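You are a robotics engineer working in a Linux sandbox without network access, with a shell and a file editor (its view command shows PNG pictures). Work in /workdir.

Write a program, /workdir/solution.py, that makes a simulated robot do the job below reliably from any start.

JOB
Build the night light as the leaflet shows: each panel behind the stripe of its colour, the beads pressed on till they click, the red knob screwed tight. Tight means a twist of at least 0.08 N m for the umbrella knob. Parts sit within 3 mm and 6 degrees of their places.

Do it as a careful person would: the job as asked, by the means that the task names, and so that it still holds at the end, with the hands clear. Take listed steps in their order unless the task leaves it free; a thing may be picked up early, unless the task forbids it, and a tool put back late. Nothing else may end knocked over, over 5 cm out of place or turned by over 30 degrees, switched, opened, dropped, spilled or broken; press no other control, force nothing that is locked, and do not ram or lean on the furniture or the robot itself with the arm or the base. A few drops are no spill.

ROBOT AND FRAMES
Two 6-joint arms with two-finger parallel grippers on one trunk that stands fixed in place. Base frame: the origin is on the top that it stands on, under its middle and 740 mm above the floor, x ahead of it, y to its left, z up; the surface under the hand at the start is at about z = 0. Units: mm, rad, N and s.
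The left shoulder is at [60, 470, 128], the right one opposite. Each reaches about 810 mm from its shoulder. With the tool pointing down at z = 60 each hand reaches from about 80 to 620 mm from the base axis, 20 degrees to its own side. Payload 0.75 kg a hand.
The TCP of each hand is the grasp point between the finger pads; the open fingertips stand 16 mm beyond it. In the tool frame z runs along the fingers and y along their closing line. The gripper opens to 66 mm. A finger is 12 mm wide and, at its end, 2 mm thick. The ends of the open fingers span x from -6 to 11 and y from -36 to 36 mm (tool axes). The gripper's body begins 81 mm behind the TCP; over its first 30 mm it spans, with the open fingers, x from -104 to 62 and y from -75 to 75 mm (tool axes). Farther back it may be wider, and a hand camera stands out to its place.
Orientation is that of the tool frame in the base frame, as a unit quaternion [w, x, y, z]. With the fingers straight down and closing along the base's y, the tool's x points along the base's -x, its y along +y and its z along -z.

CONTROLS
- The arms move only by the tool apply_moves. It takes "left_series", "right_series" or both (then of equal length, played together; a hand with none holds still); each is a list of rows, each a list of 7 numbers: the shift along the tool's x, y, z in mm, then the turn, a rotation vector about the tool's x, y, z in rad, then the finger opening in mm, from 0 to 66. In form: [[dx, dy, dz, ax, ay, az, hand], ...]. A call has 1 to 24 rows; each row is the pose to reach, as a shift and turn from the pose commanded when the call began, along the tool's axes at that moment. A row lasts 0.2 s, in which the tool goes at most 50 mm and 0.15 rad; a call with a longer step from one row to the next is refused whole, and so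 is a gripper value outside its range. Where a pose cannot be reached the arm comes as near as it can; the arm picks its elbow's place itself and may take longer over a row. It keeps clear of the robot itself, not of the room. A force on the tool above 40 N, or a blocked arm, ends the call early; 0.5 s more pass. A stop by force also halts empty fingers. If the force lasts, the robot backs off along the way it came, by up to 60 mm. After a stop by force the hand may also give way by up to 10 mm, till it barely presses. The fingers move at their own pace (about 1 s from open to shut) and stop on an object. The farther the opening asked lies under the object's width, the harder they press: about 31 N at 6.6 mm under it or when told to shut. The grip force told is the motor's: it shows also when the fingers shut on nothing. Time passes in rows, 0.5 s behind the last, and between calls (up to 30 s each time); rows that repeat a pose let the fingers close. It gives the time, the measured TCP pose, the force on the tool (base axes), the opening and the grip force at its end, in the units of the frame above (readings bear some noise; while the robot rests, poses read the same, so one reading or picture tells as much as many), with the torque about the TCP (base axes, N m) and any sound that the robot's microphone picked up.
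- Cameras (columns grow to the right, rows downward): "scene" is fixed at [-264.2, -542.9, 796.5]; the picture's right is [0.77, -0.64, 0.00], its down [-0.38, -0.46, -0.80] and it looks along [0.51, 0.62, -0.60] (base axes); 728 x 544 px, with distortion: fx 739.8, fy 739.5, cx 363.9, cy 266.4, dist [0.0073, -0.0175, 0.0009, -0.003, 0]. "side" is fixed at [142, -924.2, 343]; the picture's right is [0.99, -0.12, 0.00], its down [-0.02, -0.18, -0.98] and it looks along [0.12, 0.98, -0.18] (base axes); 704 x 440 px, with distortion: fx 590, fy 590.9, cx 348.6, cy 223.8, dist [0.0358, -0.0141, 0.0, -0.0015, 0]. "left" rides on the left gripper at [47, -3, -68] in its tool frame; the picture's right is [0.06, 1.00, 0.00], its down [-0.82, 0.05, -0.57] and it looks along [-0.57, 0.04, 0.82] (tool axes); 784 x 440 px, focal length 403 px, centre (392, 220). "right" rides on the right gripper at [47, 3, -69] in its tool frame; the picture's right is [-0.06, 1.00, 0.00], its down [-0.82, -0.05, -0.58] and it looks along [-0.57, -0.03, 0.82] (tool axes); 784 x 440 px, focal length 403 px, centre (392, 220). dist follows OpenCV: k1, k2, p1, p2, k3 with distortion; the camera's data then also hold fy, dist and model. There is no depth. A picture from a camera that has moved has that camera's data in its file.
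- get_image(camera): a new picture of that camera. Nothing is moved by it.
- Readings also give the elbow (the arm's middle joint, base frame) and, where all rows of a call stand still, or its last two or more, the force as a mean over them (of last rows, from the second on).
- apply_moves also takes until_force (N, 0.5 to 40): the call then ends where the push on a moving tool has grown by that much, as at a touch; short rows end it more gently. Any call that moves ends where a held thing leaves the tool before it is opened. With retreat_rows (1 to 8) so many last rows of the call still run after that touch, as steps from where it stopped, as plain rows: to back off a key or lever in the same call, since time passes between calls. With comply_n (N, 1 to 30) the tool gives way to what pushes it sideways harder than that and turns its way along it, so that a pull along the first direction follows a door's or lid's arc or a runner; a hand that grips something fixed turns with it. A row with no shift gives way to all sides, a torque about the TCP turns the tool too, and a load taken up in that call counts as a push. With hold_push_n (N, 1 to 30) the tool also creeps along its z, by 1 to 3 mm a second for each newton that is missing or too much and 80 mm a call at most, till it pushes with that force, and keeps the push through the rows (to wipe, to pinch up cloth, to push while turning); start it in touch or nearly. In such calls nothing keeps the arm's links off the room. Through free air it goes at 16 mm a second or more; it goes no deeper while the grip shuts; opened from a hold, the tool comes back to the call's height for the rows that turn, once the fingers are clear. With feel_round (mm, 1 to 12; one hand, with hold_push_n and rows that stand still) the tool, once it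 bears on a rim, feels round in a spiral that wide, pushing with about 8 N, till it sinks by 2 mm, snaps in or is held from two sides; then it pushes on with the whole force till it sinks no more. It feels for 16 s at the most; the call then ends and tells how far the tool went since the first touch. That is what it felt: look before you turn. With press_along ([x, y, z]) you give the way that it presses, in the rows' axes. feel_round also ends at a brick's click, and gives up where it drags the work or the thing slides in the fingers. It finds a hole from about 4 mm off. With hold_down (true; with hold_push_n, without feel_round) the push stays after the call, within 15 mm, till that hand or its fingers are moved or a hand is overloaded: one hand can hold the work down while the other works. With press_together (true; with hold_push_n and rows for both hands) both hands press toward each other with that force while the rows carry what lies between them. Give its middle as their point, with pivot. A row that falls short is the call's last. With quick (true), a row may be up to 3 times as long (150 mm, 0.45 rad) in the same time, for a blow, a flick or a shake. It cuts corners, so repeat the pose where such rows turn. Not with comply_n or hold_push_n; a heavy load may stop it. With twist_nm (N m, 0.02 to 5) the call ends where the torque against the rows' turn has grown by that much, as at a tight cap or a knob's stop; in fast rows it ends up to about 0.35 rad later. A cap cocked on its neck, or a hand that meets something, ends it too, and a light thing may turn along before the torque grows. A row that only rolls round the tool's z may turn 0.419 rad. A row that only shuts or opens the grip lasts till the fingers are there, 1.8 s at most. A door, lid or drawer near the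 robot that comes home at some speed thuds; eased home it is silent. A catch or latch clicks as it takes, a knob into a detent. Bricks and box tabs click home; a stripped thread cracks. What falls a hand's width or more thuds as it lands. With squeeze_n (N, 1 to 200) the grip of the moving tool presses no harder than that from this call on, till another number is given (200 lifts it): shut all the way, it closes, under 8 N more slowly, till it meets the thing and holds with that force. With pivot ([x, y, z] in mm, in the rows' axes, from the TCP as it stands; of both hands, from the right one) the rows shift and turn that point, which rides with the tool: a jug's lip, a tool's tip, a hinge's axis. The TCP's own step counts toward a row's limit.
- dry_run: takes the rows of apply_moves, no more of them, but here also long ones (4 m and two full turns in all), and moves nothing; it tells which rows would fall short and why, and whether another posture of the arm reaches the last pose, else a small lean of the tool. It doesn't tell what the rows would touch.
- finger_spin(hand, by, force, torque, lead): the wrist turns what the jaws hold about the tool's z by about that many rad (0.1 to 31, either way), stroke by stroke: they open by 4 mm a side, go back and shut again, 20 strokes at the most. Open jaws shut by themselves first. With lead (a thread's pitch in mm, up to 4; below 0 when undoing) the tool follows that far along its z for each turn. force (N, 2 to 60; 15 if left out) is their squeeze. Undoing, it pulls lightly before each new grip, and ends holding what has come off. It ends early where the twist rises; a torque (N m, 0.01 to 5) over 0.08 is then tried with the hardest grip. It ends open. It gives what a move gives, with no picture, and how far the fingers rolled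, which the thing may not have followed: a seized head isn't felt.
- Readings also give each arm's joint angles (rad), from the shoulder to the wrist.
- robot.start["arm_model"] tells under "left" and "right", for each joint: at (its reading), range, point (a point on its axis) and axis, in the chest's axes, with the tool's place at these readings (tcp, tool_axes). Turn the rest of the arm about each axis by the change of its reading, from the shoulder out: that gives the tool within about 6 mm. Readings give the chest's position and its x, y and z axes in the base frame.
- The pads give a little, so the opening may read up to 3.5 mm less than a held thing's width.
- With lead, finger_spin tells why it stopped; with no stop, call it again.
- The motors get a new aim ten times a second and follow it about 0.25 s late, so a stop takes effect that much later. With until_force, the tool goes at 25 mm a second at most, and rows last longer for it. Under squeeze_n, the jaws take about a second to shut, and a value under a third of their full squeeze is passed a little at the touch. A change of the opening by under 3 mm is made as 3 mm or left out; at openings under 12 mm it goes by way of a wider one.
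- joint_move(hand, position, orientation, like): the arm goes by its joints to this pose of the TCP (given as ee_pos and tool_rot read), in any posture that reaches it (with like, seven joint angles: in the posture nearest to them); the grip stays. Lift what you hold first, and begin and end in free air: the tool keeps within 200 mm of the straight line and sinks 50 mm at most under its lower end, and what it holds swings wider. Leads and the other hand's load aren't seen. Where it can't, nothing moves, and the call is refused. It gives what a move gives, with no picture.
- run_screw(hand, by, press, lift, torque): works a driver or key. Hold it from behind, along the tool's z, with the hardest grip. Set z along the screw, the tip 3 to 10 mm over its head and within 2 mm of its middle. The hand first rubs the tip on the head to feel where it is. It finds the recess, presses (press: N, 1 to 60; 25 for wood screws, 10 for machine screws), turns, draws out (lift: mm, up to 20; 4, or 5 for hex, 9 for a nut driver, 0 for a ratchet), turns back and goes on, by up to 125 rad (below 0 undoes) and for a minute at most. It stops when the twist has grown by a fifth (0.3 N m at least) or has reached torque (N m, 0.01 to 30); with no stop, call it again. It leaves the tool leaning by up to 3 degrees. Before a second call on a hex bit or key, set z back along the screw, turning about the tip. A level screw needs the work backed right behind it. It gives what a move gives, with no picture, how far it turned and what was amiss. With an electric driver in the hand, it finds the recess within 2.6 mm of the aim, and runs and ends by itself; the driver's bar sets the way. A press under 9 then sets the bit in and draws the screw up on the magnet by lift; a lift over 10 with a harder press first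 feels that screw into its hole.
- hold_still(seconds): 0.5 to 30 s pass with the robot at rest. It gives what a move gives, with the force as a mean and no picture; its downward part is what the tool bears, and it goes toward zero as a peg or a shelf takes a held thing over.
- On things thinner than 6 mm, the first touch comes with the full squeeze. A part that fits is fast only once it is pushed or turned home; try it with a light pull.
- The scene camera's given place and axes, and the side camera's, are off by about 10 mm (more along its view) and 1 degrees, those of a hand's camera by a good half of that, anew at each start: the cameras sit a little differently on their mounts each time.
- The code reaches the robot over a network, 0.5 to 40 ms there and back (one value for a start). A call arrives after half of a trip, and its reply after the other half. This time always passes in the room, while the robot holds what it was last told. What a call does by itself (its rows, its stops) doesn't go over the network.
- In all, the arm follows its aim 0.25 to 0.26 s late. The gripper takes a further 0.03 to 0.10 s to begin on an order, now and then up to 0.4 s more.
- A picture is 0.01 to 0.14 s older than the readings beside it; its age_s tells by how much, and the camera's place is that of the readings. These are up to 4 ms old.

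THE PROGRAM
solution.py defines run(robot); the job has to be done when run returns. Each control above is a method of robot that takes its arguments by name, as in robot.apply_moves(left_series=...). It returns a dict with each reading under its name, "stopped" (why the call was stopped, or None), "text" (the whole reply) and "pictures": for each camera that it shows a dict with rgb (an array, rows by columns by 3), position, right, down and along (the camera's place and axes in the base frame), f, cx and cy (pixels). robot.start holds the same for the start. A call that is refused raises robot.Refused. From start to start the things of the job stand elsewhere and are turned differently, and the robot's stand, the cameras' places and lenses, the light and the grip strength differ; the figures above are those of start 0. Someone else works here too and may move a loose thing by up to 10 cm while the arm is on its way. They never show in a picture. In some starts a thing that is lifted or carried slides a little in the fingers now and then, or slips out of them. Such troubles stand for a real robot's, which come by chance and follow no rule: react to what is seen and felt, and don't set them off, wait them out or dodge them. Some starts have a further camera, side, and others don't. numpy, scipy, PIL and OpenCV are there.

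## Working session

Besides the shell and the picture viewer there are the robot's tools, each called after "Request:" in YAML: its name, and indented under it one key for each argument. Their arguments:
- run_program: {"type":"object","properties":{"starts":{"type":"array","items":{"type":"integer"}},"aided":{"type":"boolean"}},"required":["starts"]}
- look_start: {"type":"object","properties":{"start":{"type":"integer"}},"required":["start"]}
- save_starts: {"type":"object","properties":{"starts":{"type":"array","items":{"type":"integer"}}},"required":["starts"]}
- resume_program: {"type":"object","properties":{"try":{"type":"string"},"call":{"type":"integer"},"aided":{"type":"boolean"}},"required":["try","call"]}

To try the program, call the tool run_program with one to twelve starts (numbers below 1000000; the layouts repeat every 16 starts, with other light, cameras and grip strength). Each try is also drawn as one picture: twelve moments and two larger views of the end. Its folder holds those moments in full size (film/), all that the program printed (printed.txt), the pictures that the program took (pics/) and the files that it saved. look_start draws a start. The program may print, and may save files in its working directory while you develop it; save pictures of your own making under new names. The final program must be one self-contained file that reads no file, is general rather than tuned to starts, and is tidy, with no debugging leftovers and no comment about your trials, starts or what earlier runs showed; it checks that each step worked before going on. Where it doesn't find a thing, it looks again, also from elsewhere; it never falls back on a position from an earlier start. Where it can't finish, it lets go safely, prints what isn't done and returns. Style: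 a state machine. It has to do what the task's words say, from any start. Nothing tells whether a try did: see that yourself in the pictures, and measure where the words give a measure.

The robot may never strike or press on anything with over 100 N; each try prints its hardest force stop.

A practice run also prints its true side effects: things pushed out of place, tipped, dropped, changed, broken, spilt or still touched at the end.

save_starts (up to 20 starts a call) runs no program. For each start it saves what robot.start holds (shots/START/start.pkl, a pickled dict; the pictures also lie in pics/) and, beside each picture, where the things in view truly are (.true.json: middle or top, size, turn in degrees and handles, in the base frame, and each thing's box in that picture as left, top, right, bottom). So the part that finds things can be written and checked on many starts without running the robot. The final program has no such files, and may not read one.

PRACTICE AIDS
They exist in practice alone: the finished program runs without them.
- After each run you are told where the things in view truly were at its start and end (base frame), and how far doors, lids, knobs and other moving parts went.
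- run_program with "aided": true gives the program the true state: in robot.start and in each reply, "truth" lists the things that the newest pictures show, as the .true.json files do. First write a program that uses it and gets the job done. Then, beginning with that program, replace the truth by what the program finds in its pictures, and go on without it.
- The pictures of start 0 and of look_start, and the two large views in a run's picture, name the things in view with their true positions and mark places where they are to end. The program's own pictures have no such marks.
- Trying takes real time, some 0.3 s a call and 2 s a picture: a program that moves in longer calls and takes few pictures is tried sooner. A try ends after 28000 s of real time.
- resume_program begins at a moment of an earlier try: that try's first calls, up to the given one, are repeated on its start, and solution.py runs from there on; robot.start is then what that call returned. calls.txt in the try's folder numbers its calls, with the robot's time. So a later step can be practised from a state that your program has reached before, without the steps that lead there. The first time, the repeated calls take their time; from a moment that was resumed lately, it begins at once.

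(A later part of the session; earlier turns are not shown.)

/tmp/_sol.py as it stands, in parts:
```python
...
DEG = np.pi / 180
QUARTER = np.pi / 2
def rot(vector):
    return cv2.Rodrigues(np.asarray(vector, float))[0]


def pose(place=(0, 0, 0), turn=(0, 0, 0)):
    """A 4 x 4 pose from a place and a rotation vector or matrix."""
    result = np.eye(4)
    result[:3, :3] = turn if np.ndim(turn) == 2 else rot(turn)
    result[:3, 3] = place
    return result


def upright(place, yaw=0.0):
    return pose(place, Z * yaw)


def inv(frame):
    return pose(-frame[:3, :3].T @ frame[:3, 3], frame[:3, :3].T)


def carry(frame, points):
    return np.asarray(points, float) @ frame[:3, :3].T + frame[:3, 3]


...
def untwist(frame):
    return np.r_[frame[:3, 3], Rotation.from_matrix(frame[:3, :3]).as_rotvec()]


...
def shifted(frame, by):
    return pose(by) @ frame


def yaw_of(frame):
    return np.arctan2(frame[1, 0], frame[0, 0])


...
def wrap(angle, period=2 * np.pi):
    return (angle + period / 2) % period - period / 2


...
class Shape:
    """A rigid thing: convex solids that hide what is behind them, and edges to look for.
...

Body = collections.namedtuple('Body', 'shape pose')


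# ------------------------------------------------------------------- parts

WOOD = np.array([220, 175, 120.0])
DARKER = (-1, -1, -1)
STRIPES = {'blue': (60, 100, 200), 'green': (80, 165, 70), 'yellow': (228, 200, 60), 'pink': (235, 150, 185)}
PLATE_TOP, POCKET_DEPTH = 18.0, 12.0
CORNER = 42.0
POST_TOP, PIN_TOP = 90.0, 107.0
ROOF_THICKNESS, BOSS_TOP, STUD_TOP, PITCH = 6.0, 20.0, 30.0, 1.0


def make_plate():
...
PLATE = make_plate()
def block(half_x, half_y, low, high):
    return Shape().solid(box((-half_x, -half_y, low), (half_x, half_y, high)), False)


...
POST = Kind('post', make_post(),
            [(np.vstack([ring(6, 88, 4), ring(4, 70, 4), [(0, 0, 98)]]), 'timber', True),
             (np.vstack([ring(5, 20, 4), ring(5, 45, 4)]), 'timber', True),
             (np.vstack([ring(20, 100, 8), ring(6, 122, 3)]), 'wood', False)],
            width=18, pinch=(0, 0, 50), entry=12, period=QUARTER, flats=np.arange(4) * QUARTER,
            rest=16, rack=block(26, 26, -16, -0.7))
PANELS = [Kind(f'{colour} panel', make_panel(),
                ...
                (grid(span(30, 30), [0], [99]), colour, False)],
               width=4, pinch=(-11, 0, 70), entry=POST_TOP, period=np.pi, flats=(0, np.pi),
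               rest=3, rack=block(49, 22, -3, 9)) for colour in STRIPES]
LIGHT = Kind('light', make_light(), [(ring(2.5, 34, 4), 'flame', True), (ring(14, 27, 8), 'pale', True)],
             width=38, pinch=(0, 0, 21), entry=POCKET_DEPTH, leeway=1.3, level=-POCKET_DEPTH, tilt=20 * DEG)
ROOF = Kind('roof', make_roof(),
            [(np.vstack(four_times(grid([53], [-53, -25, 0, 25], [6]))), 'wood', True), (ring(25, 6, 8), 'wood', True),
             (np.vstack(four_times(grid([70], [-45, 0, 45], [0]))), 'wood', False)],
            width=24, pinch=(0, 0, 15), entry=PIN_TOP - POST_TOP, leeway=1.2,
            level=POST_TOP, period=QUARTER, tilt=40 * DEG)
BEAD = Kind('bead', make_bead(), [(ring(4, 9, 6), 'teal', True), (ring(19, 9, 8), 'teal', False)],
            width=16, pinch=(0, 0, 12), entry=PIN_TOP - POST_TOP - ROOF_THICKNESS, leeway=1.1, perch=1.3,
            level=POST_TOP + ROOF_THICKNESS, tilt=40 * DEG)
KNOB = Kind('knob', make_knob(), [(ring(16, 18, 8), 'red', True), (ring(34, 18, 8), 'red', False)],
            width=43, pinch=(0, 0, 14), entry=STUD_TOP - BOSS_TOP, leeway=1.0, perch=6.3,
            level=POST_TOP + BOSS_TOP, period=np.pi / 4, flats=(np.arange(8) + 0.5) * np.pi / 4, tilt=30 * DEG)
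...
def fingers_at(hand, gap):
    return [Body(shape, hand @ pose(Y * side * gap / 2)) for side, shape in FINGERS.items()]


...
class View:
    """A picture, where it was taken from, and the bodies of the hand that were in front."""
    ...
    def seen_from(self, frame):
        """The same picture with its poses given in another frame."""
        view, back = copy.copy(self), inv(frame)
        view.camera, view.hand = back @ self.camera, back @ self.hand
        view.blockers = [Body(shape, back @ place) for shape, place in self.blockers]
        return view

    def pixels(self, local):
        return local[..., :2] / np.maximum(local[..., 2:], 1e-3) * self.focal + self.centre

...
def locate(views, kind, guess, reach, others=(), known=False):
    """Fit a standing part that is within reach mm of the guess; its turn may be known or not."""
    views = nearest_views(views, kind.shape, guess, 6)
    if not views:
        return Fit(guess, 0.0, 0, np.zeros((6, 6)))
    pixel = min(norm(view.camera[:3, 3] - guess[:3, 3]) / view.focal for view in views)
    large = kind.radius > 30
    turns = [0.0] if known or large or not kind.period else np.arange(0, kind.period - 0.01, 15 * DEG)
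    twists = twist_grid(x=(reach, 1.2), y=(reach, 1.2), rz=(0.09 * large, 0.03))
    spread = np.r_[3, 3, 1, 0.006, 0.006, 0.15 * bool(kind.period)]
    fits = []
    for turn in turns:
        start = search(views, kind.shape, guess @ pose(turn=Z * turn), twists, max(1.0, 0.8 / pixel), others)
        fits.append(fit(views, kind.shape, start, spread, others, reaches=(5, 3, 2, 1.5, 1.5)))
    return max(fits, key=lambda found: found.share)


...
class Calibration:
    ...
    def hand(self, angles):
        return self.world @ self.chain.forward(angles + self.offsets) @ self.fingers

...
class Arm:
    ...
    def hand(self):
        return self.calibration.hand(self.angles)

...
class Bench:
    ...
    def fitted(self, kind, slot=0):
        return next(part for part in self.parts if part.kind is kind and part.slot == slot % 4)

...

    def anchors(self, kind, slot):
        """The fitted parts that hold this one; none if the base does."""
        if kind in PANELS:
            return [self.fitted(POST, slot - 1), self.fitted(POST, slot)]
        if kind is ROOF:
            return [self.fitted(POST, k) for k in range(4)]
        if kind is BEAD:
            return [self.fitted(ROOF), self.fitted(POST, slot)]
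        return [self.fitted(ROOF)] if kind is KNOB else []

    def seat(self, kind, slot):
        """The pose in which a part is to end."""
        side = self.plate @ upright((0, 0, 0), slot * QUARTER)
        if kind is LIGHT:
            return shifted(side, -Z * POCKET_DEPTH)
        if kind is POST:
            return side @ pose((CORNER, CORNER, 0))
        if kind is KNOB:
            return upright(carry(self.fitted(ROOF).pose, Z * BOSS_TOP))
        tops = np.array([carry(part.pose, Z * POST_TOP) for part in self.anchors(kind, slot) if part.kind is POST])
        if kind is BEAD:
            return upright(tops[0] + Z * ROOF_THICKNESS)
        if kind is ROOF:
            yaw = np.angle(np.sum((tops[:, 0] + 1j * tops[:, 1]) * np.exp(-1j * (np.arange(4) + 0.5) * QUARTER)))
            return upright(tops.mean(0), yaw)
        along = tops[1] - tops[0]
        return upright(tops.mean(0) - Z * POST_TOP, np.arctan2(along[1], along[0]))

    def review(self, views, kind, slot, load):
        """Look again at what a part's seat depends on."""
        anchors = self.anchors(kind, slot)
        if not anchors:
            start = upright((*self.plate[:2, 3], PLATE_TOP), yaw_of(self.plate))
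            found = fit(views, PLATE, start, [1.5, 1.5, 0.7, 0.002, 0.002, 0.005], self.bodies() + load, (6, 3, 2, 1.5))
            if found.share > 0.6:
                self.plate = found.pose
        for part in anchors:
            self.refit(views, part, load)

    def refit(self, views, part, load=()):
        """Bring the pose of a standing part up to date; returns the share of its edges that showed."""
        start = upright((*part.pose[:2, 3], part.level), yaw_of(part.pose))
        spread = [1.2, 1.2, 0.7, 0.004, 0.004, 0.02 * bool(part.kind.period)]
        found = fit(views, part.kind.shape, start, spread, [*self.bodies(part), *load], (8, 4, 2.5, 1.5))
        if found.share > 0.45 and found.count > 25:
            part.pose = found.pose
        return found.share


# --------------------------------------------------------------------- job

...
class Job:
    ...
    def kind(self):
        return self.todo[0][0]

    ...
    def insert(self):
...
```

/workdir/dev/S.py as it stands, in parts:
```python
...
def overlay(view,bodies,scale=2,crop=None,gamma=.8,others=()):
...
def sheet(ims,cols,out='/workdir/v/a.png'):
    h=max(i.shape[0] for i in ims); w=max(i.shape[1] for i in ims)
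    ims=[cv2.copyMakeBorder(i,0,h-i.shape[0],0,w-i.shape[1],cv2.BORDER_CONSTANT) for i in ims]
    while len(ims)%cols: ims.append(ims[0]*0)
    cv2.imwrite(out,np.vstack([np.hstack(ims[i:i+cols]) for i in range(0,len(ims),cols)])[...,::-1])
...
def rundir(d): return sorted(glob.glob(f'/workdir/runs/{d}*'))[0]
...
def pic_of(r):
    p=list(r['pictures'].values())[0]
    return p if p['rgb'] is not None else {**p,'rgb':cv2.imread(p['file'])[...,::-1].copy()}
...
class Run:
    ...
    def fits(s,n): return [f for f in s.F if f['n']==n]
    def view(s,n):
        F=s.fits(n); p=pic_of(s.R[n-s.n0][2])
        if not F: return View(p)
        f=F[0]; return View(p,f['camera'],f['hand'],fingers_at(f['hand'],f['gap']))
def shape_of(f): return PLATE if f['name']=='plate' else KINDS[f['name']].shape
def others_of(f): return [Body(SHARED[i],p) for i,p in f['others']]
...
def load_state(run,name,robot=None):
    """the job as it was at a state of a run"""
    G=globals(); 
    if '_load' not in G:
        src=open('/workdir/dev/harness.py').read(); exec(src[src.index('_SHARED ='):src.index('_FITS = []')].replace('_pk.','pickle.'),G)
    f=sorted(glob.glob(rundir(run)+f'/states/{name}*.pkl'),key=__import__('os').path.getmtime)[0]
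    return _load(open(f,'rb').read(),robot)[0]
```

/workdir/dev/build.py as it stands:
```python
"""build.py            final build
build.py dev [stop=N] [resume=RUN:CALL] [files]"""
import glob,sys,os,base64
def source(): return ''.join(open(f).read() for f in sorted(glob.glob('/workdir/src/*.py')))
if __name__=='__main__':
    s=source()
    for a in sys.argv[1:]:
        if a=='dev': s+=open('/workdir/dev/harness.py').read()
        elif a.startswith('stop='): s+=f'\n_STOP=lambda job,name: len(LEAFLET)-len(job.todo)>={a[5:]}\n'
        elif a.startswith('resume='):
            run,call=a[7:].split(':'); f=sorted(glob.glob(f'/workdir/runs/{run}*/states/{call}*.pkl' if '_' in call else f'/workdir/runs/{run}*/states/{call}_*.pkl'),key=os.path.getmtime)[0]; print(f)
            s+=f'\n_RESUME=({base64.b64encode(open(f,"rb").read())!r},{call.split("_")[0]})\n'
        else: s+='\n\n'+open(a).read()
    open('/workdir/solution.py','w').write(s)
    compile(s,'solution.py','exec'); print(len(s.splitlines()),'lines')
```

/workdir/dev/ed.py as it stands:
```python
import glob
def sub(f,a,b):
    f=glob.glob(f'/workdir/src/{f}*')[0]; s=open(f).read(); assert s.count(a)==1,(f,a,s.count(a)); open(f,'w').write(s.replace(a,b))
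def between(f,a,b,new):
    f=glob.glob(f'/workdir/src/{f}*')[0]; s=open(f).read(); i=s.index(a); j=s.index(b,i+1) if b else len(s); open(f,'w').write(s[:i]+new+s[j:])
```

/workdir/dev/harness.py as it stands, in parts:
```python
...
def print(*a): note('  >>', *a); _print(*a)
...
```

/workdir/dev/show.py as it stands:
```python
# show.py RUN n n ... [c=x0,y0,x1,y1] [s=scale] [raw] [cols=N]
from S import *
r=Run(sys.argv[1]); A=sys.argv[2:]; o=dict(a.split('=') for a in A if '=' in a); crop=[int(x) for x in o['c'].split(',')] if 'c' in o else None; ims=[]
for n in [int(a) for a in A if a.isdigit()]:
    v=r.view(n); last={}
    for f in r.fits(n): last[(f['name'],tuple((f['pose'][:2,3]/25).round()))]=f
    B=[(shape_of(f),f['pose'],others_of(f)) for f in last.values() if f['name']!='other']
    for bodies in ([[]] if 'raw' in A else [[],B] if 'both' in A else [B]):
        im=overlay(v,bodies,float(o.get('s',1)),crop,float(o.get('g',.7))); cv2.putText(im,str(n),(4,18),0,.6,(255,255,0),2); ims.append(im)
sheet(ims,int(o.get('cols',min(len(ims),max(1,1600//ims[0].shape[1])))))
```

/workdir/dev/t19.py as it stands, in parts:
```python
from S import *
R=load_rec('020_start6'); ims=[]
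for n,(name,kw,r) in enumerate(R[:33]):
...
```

View /workdir/v/a.png

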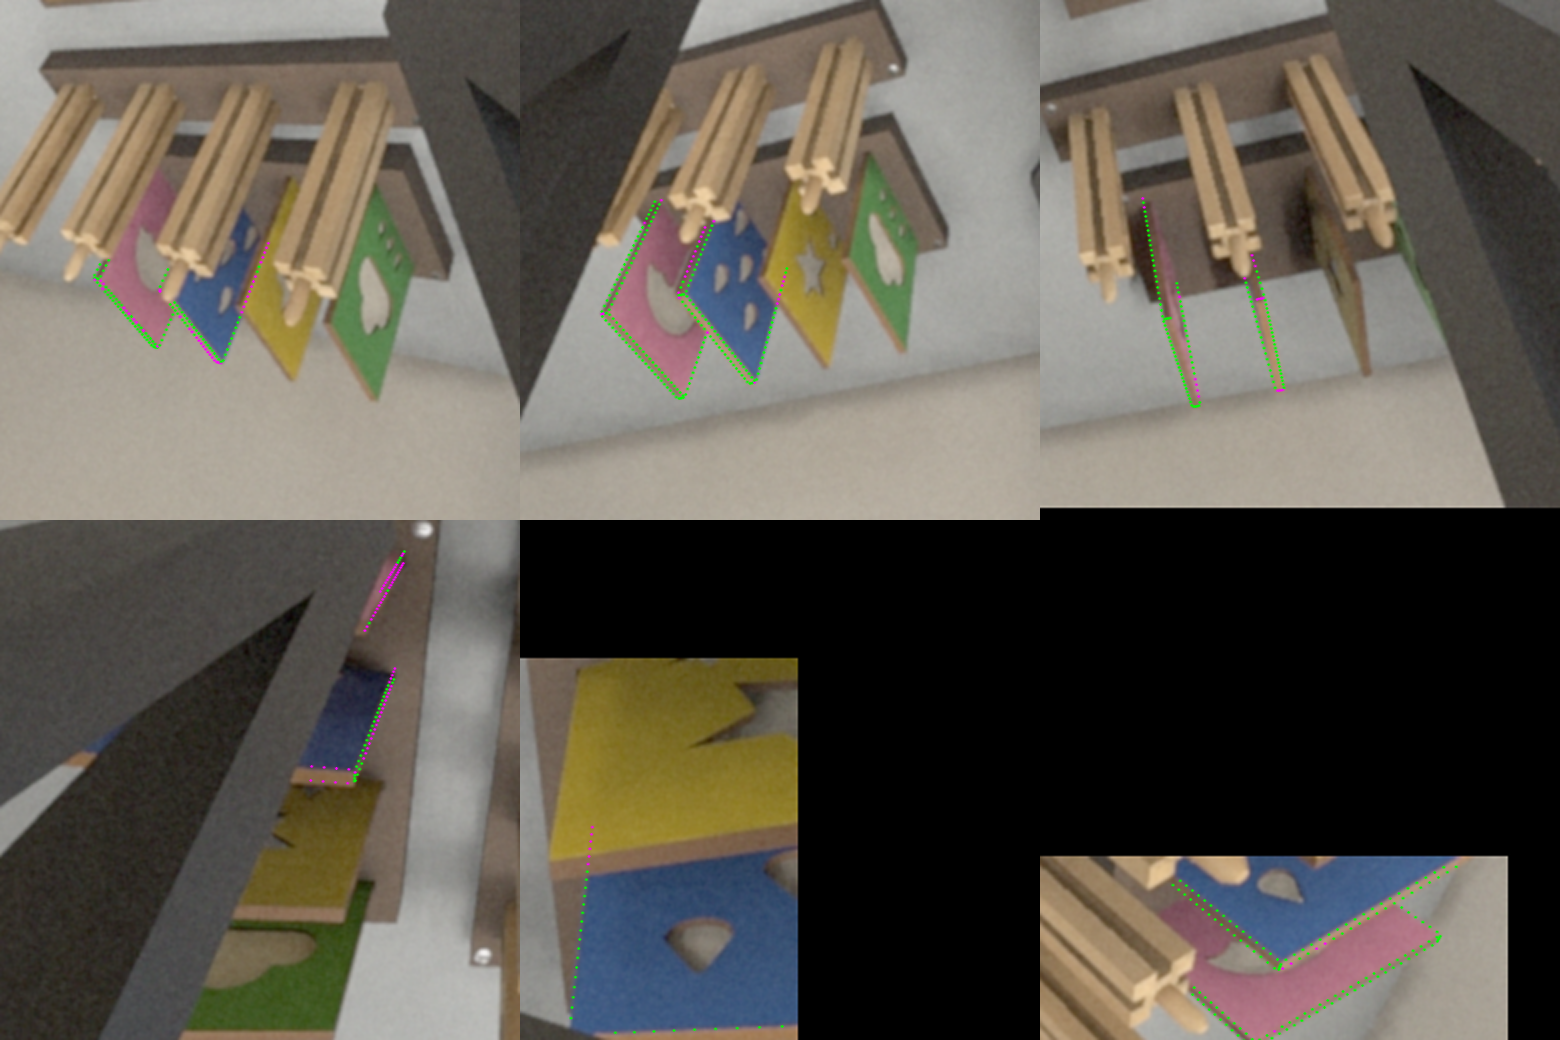

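```bash
cd /workdir/dev && cat > t21.py <<'E'
from S import *
r=Run('020_start6'); ims=[]
for n in (302,305,310,314,318,246):
    v=r.view(n); F=[f for f in r.fits(n) if 'panel' in f['name']]
    vv=v if n==318 else v.seen_from(v.hand)
    for f in F[:2] if n in(305,310) else F[:1]:
        im=overlay(vv,[(shape_of(f),f['pose'],others_of(f))],1.2,(220,0,560,440),.6); cv2.putText(im,str(n),(4,18),0,.6,(255,255,0),2); ims.append(im)
sheet(ims,4)
E
python3 t21.py
```

```text
(no output)
```

View /workdir/v/a.png

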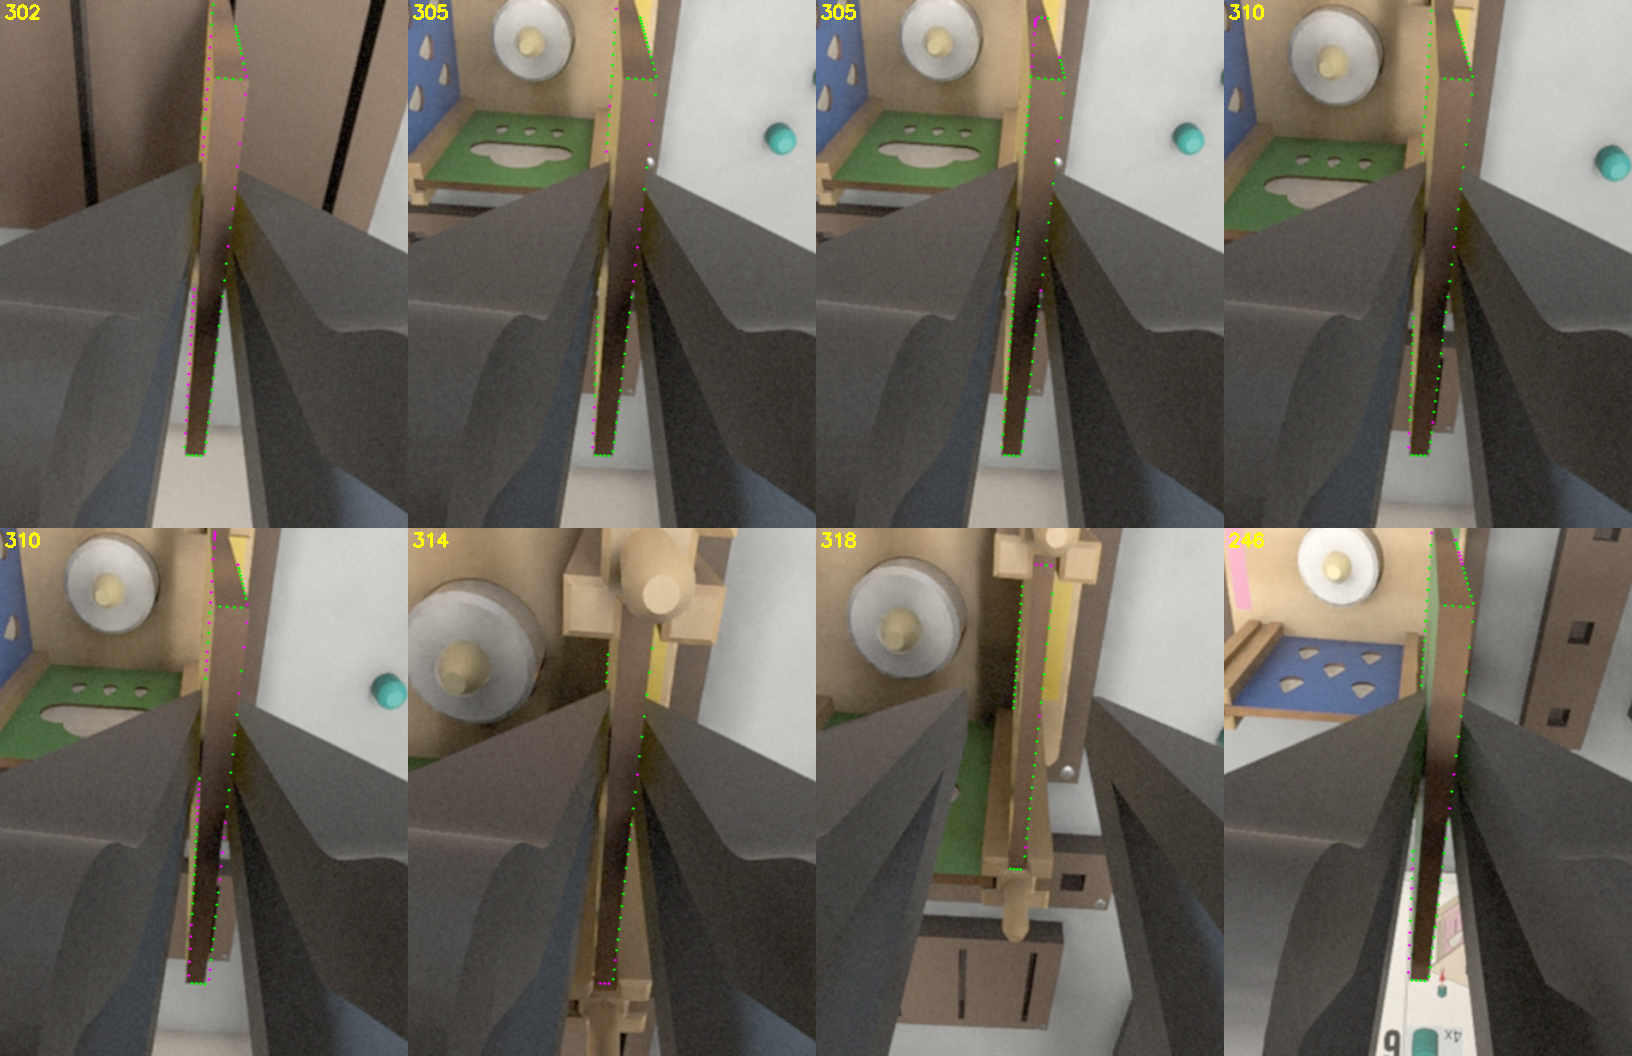

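```bash
cd /workdir/dev && cp -r ../src /tmp/src_bak2 && cat > /tmp/e1.py <<'E'
import sys; sys.path.insert(0,'/workdir/dev')
from ed import *
sub('20',"""Body = collections.namedtuple('Body', 'shape pose')
""","""Body = collections.namedtuple('Body', 'shape pose')


def joined(bodies):
    \"\"\"Several bodies as one shape.\"\"\"
    whole = Shape()
    for shape, frame in bodies:
        rows = shape.edges.copy()
        rows[:, :15] = (rows[:, :15].reshape(-1, 3) @ frame[:3, :3].T).reshape(-1, 15)
        rows[:, :3] += frame[:3, 3]
        whole.edges = np.vstack([whole.edges, rows])
        whole.hulls += [hull @ inv(frame) for hull in shape.hulls]
    return whole
""")
sub('25',"pinch=(-11, 0, 70)","pinch=(-16, 0, 70)")
sub('25',"rest=3, rack=block(49, 22, -3, 9))","rest=3, rack=PANEL_RACK)")
sub('25',"rest=16, rack=block(26, 26, -16, -0.7))","rest=16, rack=POST_RACK)")
sub('25',"TRUNK = ","POST_RACK, PANEL_RACK = block(26, 26, -16, -0.7), block(49, 22, -3, 9)\nTRUNK = ")
sub('37',"rz=(0.09 * large, 0.03))","rz=((0.06 if known else 0.18) * large, 0.03))")
between('60',"    def anchors(",None,'''    def seat(self, kind, slot):
        """The pose in which a part is to end."""
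        side = self.plate @ upright((0, 0, 0), slot * QUARTER)
        if kind is LIGHT:
            return shifted(side, -Z * POCKET_DEPTH)
        if kind is POST:
            return side @ pose((CORNER, CORNER, 0))
        if kind is KNOB:
            return upright(carry(self.fitted(ROOF).pose, Z * BOSS_TOP))
        if kind is BEAD:
            roof = self.fitted(ROOF).pose
            turn = wrap(yaw_of(roof) - yaw_of(side), QUARTER) + yaw_of(side) - yaw_of(roof)
            return upright(carry(roof, rot(Z * turn) @ (CORNER, CORNER, ROOF_THICKNESS)))
        tops = np.array([carry(self.fitted(POST, k).pose, Z * POST_TOP) for k in range(4)])
        if kind is ROOF:
            yaw = np.angle(np.sum((tops[:, 0] + 1j * tops[:, 1]) * np.exp(-1j * (np.arange(4) + 0.5) * QUARTER)))
            return upright(tops.mean(0), yaw)
        along = tops[slot] - tops[slot - 1]
        return upright((tops[slot] + tops[slot - 1]) / 2 - Z * POST_TOP, np.arctan2(along[1], along[0]))

    def review(self, view, load=(), but=None):
        """Bring the pose of all that is built up to date; tells whether enough of it showed."""
        built = [part for part in self.parts if part.slot is not None and part is not but]
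        marks = [part for part in built if part.kind is ROOF] or [part for part in built if part.kind is POST]
        roofed = any(part.kind is ROOF for part in marks)
        frame = marks[0].pose if roofed else self.plate
        bodies = [part.body for part in marks] + ([] if roofed else [Body(PLATE, self.plate)])
        others = self.fixtures + [part.body for part in self.parts if part.pose is not None and part not in marks]
        start = upright((*frame[:2, 3], PLATE_TOP + POST_TOP * roofed), yaw_of(frame))
        found = fit([view], joined([Body(shape, inv(frame) @ place) for shape, place in bodies]), start,
                    [1.5, 1.5, 0.8, 0.004, 0.004, 0.006], [*others, *load], (8, 4, 2.5, 1.5))
        if found.share < 0.55 or found.count < 30:
            return False
        change = found.pose @ inv(frame)
        self.plate = change @ self.plate
        for part in built:
            part.pose = change @ part.pose
        return True

    def refit(self, views, part):
        """Bring the pose of a standing part up to date; returns the share of its edges that showed."""
        start = upright((*part.pose[:2, 3], part.level), yaw_of(part.pose))
        spread = [1.2, 1.2, 0.7, 0.004, 0.004, 0.02 * bool(part.kind.period)]
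        found = fit(views, part.kind.shape, start, spread, self.bodies(part), (8, 4, 2.5, 1.5))
        if found.share > 0.45 and found.count > 25:
            part.pose = found.pose
        return found.share
''')
E
python3 /tmp/e1.py
cat > t22.py <<'E'
# offline: rigid review on recorded pictures
from S import *
run=sys.argv[1]; r=Run(run)
T=open(rundir(run)+'/trace.txt').read().splitlines()
states=[(int(l.split()[1]),l.split()[4]) for l in T if l.startswith('==')]
plain=fit
def fit(*a,**k):
    global last
    last=plain(*a,**k); return last
for i,(n,s) in enumerate(states[:-1]):
    if s not in('line_up','insert','inspect','bring'): continue
    job=load_state(run,f'{n}_{s}'); b=job.bench
    if job.kind in (LIGHT,) or (job.kind is POST and job.todo[0][1]<3): continue
    for m in range(n+1,states[i+1][0]+1):
        F=r.fits(m)
        if not F: continue
        v=r.view(m); held=[f for f in F if f['name']==job.kind.name and np.allclose(f['camera'],F[0]['camera'])]
        g=[f for f in F if not np.allclose(f['hand'],np.eye(4))][0]; v=View(pic_of(r.R[m][2]),g['camera'],g['hand'],fingers_at(g['hand'],g['gap']))
        load=[] if job.held is None else [Body(job.kind.shape,v.hand@held[-1]['pose'])]
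        s0=b.seat(*job.todo[0]); t=time.time()
        ok=b.review(v,load,job.part if s=='inspect' else None)
        print(m,s,job.kind.name,job.todo[0][1],ok,round(last.share,2),last.count,b.seat(*job.todo[0])[:3,3],b.seat(*job.todo[0])[:3,3]-s0[:3,3],untwist(b.plate)[3:]/DEG,round(time.time()-t,2))
    if n>470: break
E
python3 t22.py 020_start6
```

```text
Traceback (most recent call last):
  File "/workdir/dev/t22.py", line 22, in <module>
    print(m,s,job.kind.name,job.todo[0][1],ok,round(last.share,2),last.count,b.seat(*job.todo[0])[:3,3],b.seat(*job.todo[0])[:3,3]-s0[:3,3],untwist(b.plate)[3:]/DEG,round(time.time()-t,2))
                                                    ^^^^
NameError: name 'last' is not defined. Did you mean: 'list'?
```

```bash
cd /workdir/dev && sed -i 's/^for i,(n,s) in enumerate/import S; S.fit=fit\nfor i,(n,s) in enumerate/' t22.py && python3 t22.py 020_start6
```

```text
168 bring post 3 True 0.78 268 [353.54 153.47  18.83] [0.01 0.15 0.42] [-0.27 -0.15  2.09] 0.07
171 line_up post 3 True 0.78 239 [353.53 153.39  18.83] [-0.07  0.1   0.5 ] [-0.23 -0.25  2.11] 0.06
174 line_up post 3 True 0.78 246 [353.37 153.32  18.92] [-0.16 -0.07  0.09] [-0.24 -0.25  2.09] 0.06
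177 line_up post 3 True 0.79 234 [353.46 153.46  18.7 ] [ 0.09  0.14 -0.22] [-0.21 -0.23  2.11] 0.06
180 line_up post 3 True 0.8 225 [353.65 153.66  18.56] [ 0.19  0.2  -0.14] [-0.23 -0.3   2.08] 0.06
182 insert post 3 True 0.81 203 [353.46 153.48  18.68] [-0.25 -0.08  0.62] [-0.2  -0.29  2.03] 0.06
184 insert post 3 True 0.83 188 [353.34 153.32  18.68] [-0.12 -0.16 -0.  ] [-0.16 -0.28  1.99] 0.08
188 inspect post 3 True 0.8 485 [353.47 153.31  19.07] [0.05 0.06 0.79] [-0.21 -0.1   2.13] 0.08
203 bring blue panel 0 True 0.74 210 [352.54 195.32  18.14] [-0.06  0.39 -0.16] [-0.14 -0.12  1.82] 0.08
206 line_up blue panel 0 True 0.76 201 [353.01 195.39  17.74] [ 0.42  0.51 -0.39] [ 0.13 -0.04  1.8 ] 0.08
209 line_up blue panel 0 True 0.85 176 [352.9  195.36  17.78] [-0.12 -0.04  0.03] [ 0.09 -0.1   1.83] 0.07
211 insert blue panel 0 True 0.84 189 [352.81 195.44  17.63] [ 0.03  0.53 -0.48] [-0.05 -0.1   1.71] 0.07
213 insert blue panel 0 True 0.86 180 [352.53 195.18  17.72] [-0.28 -0.26  0.09] [ 0.2  -0.22  1.72] 0.08
215 insert blue panel 0 True 0.66 400 [352.59 195.85  18.27] [0.05 0.67 0.55] [ 0.05 -0.32  1.76] 0.08
219 inspect blue panel 0 True 0.79 573 [352.15 195.62  19.14] [-0.44  0.24  0.53] [ 0.53 -0.36  1.92] 0.09
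246 bring green panel 1 True 0.76 202 [310.22 236.12  18.04] [ 1.09 -0.34 -0.54] [0.32 0.16 1.84] 0.08
249 line_up green panel 1 True 0.87 183 [309.15 236.31  18.25] [-0.13  0.05 -0.02] [ 0.02 -0.1   2.03] 0.08
252 line_up green panel 1 True 0.85 181 [308.87 236.36  18.41] [-0.29  0.05  0.16] [ 0.08 -0.15  2.  ] 0.07
255 line_up green panel 1 True 0.85 170 [309.06 236.78  18.71] [0.19 0.42 0.3 ] [-0.1  -0.11  2.07] 0.08
257 insert green panel 1 True 0.93 183 [309.19 236.53  18.51] [-0.22  0.35  0.27] [ 0.01 -0.08  2.03] 0.1
259 insert green panel 1 True 0.9 193 [309.12 236.35  18.36] [-0.07 -0.18 -0.14] [ 0.13 -0.04  1.99] 0.08
261 insert green panel 1 True 0.65 383 [309.14 235.83  18.95] [ 0.02 -0.52  0.59] [ 0.37 -0.04  1.92] 0.09
265 inspect green panel 1 True 0.74 473 [309.62 235.78  17.74] [-0.21 -0.1  -0.49] [0.   0.11 1.99] 0.09
305 bring yellow panel 2 True 0.87 39 [268.52 193.17  18.02] [ 0.3   0.81 -0.42] [-0.02 -0.05  2.13] 0.07
308 line_up yellow panel 2 True 0.7 107 [268.46 192.6   17.66] [ 0.13  0.12 -0.6 ] [-0.06  0.04  1.67] 0.07
310 insert yellow panel 2 True 0.9 30 [268.41 192.6   17.95] [-0.05  0.14 -0.27] [-0.   -0.01  1.83] 0.08
312 insert yellow panel 2 True 0.85 52 [268.88 192.83  17.9 ] [ 0.47  0.24 -0.05] [-0.01  0.07  1.86] 0.07
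314 insert yellow panel 2 True 0.67 337 [268.99 192.34  18.76] [ 0.11 -0.49  0.86] [0.12 0.37 2.29] 0.08
318 inspect yellow panel 2 True 0.78 492 [268.49 192.66  18.69] [-0.45  0.12  0.18] [-0.42 -0.44  1.85] 0.09
339 bring pink panel 3 True 0.78 225 [312.21 152.05  17.91] [ 0.08  0.6  -0.61] [-0.12 -0.18  2.31] 0.08
342 line_up pink panel 3 True 0.84 283 [311.53 151.84  17.86] [-0.83  0.03 -0.43] [ 0.05 -0.4   1.79] 0.08
344 insert pink panel 3 True 0.8 304 [311.57 152.1   17.79] [-0.79  0.28 -0.49] [-0.14 -0.45  1.83] 0.1
346 insert pink panel 3 True 0.79 312 [311.72 151.77  18.17] [ 0.15 -0.33  0.38] [-0.02 -0.33  1.85] 0.09
348 insert pink panel 3 True 0.63 345 [311.47 151.93  19.18] [-0.25  0.16  1.01] [ 0.03 -0.27  1.84] 0.09
352 inspect pink panel 3 True 0.74 562 [312.07 151.97  18.48] [-0.12 -0.05  0.06] [0.12 0.19 1.88] 0.1
367 bring roof 0 False 0.0 0 [311.17 194.05 108.35] [0. 0. 0.] [ 0.01 -0.01  1.9 ] 0.02
370 line_up roof 0 False 0.0 0 [311.17 194.05 108.35] [0. 0. 0.] [ 0.01 -0.01  1.9 ] 0.03
372 insert roof 0 False 0.0 0 [311.17 194.05 108.35] [0. 0. 0.] [ 0.01 -0.01  1.9 ] 0.02
374 insert roof 0 True 0.87 39 [311.95 192.86 108.66] [ 0.78 -1.19  0.32] [ 0.03 -0.    1.88] 0.08
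378 inspect roof 0 True 0.77 117 [310.91 193.53 108.6 ] [-0.44 -0.23  0.17] [0.17 0.35 2.16] 0.11
392 bring bead 0 True 0.83 64 [351.43 236.68 114.73] [ 0.05 -0.3  -0.71] [0.09 0.02 1.7 ] 0.03
395 line_up bead 0 True 0.91 45 [351.74 237.07 114.71] [ 0.28  0.39 -0.03] [0.06 0.07 1.87] 0.03
397 insert bead 0 True 0.95 42 [350.87 237.78 114.67] [-0.89  0.71  0.01] [-0.    0.02  2.27] 0.02
399 insert bead 0 True 0.92 39 [352.11 237.47 114.11] [ 1.24 -0.31 -0.57] [-0.04  0.05  2.19] 0.02
401 insert bead 0 True 0.92 39 [351.76 237.42 113.82] [-0.34 -0.05 -0.28] [-0.05  0.07  2.2 ] 0.02
405 inspect bead 0 True 0.83 150 [351.32 236.83 115.04] [-0.44 -0.59  1.21] [-0.17 -0.3   1.89] 0.03
427 bring bead 1 True 0.84 159 [267.05 234.56 115.14] [-0.75 -0.23  1.28] [-0.15 -0.19  2.01] 0.03
430 line_up bead 1 True 0.84 85 [267.14 234.87 115.24] [0.08 0.32 0.12] [0.23 0.11 1.84] 0.02
432 insert bead 1 True 0.88 81 [266.98 234.5  115.31] [-0.17 -0.37  0.07] [ 0.04 -0.02  2.03] 0.02
434 insert bead 1 True 0.87 111 [266.9  234.22 115.23] [-0.07 -0.28 -0.07] [-0.08 -0.12  2.03] 0.02
436 insert bead 1 True 0.85 110 [267.06 234.06 115.09] [ 0.16 -0.16 -0.15] [-0.09 -0.1   2.12] 0.02
440 inspect bead 1 True 0.8 200 [266.58 233.95 115.41] [-0.48 -0.11  0.33] [-0.06  0.03  2.1 ] 0.03
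461 bring bead 2 True 0.98 42 [269.51 150.86 114.9 ] [-0.59  0.74 -0.27] [ 0.11 -0.1   1.85] 0.02
464 line_up bead 2 True 0.95 37 [269.8  150.64 115.02] [ 0.29 -0.22  0.14] [-0.09  0.13  2.11] 0.02
466 insert bead 2 True 0.89 35 [269.4  151.05 114.98] [-0.41  0.44 -0.06] [0.07 0.06 1.66] 0.02
468 insert bead 2 True 0.92 36 [269.27 151.06 115.19] [-0.14  0.01  0.21] [0.06 0.07 1.63] 0.02
472 inspect bead 2 True 0.92 72 [268.56 150.68 116.  ] [-0.71 -0.39  0.82] [-0.06 -0.21  1.83] 0.02
```

```bash
cd /workdir/dev && python3 show.py 020_start6 378 392 397 399 430 464 s=0.66 cols=3
```

```text
(no output)
```

View /workdir/v/a.png

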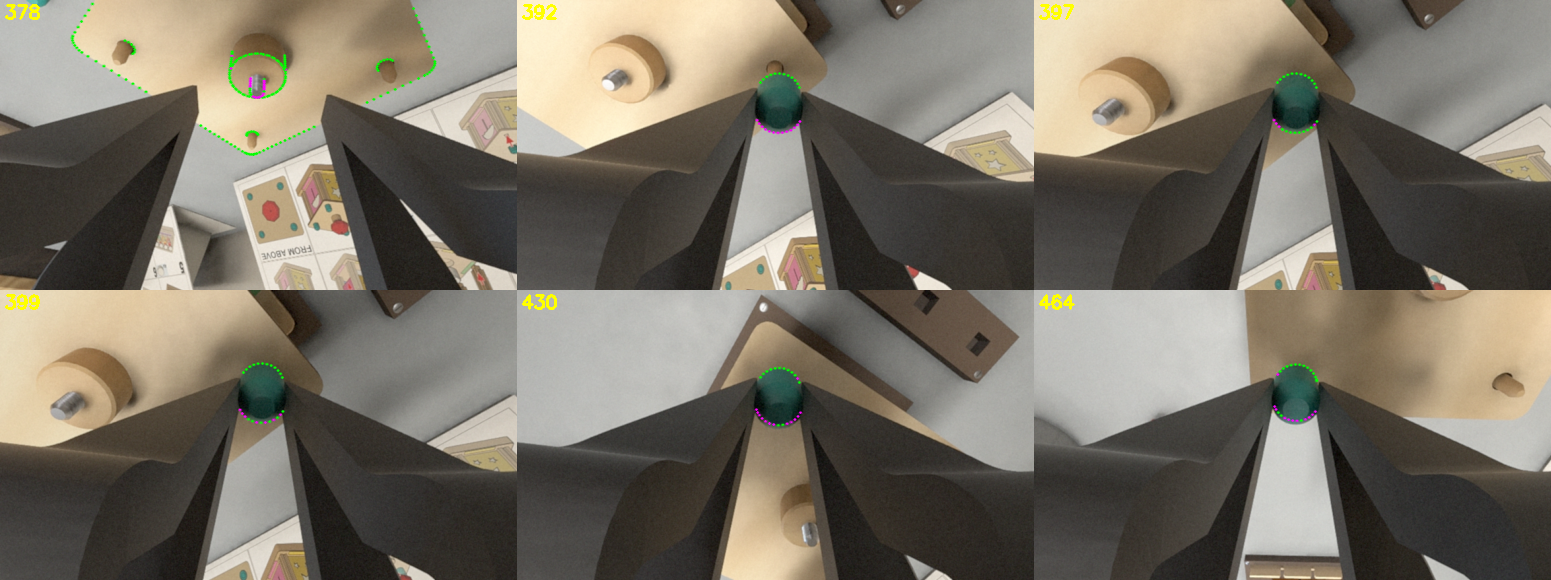

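```bash
cd /workdir/dev && python3 - <<'E'
import re
s=open('S.py').read()
s=s.replace("f=F[0]; return View(p,f['camera'],f['hand'],fingers_at(f['hand'],f['gap']))","f=F[-1]; return View(p,f['camera'],f['hand'],fingers_at(f['hand'],f['gap']))")
open('S.py','w').write(s)
s=open('show.py').read()
s=s.replace("B=[(shape_of(f),f['pose'],others_of(f)) for f in last.values() if f['name']!='other']","B=[(shape_of(f),v.hand@inv(f['hand'])@f['pose'],[Body(b.shape,v.hand@inv(f['hand'])@b.pose) for b in others_of(f)]) for f in last.values() if f['name']!='other']")
open('show.py','w').write(s)
E
python3 show.py 020_start6 392 397 430 464 s=1 cols=2
```

```text
(no output)
```

View /workdir/v/a.png

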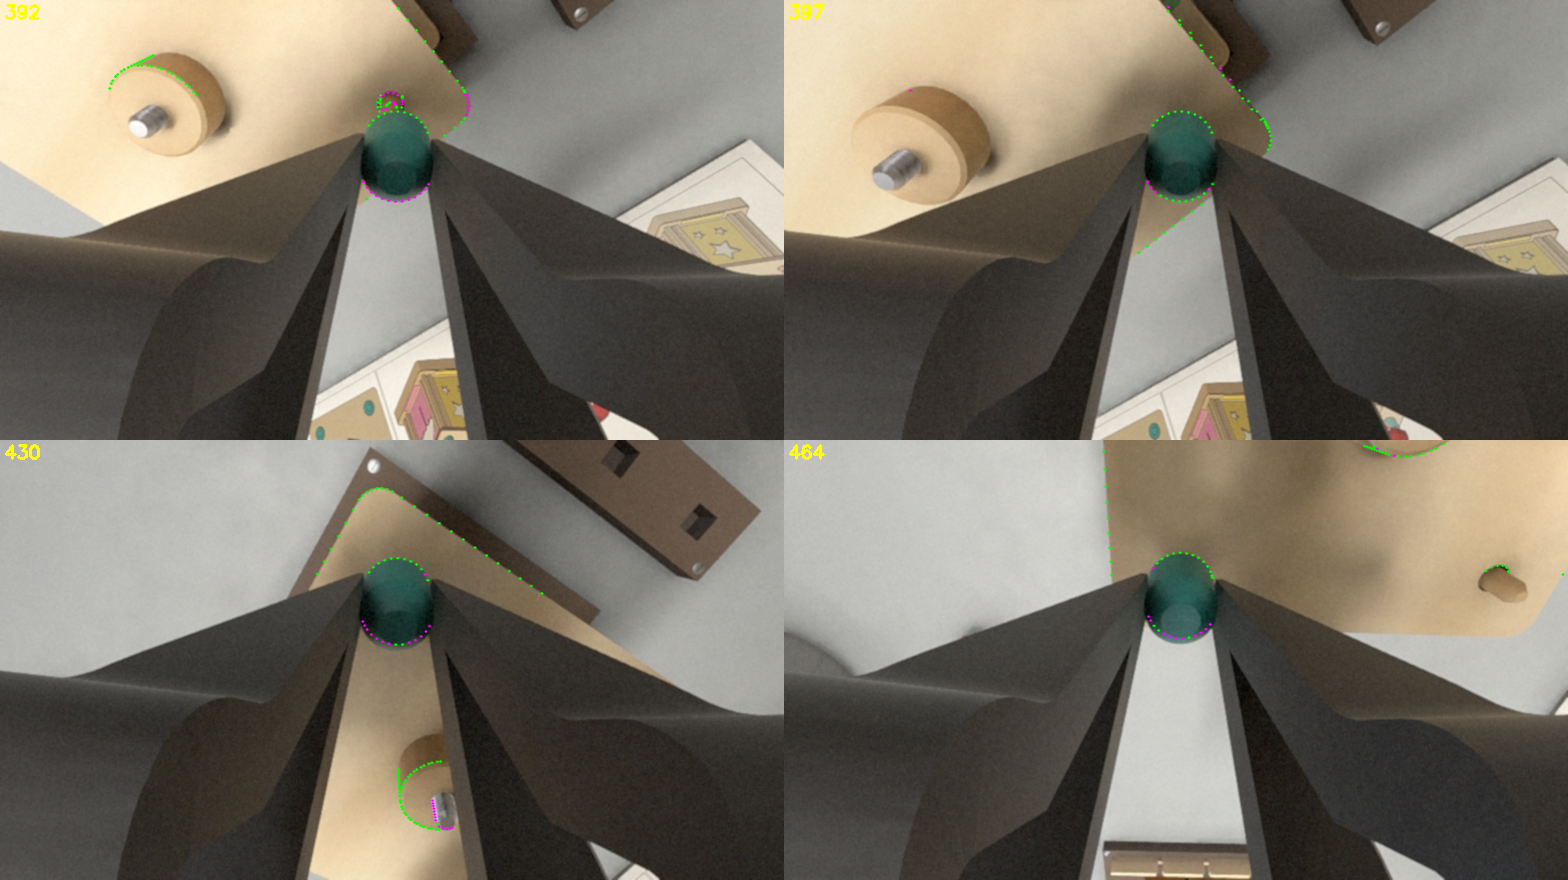

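```bash
cd /workdir/dev && cat > t23.py <<'E'
from S import *
r=Run('020_start6'); ims=[]
for n in (397,378,310,35):
    v=r.view(n); im=overlay(v,[],1,None,.55)
    for sh,fr in v.blockers:
        for k,s in enumerate(sh.solids):
            h=ConvexHull(s); P=carry(fr,s)
            L=carry(inv(v.camera),P)
            for a,b in {tuple(sorted(e)) for t in h.simplices for e in itertools.combinations(t,2)}:
                pts=np.linspace(L[a],L[b],60); pts=pts[pts[:,2]>5]
                if len(pts)>1: cv2.polylines(im,[v.pixels(pts).round().astype('i4')],False,[(255,0,0),(0,255,255),(255,255,0)][k],1)
    ims.append(im)
    print(n,r.fits(n)[-1]['gap'],(inv(v.hand)@v.camera)[:3,3])
sheet(ims,2)
E
python3 t23.py
```

```text
397 14.6 [ 43.85  -4.25 -66.86]
378 42.6 [ 43.85  -4.25 -66.86]
310 2.9 [ 43.85  -4.25 -66.86]
35 56.9 [ 43.85  -4.25 -66.86]
```

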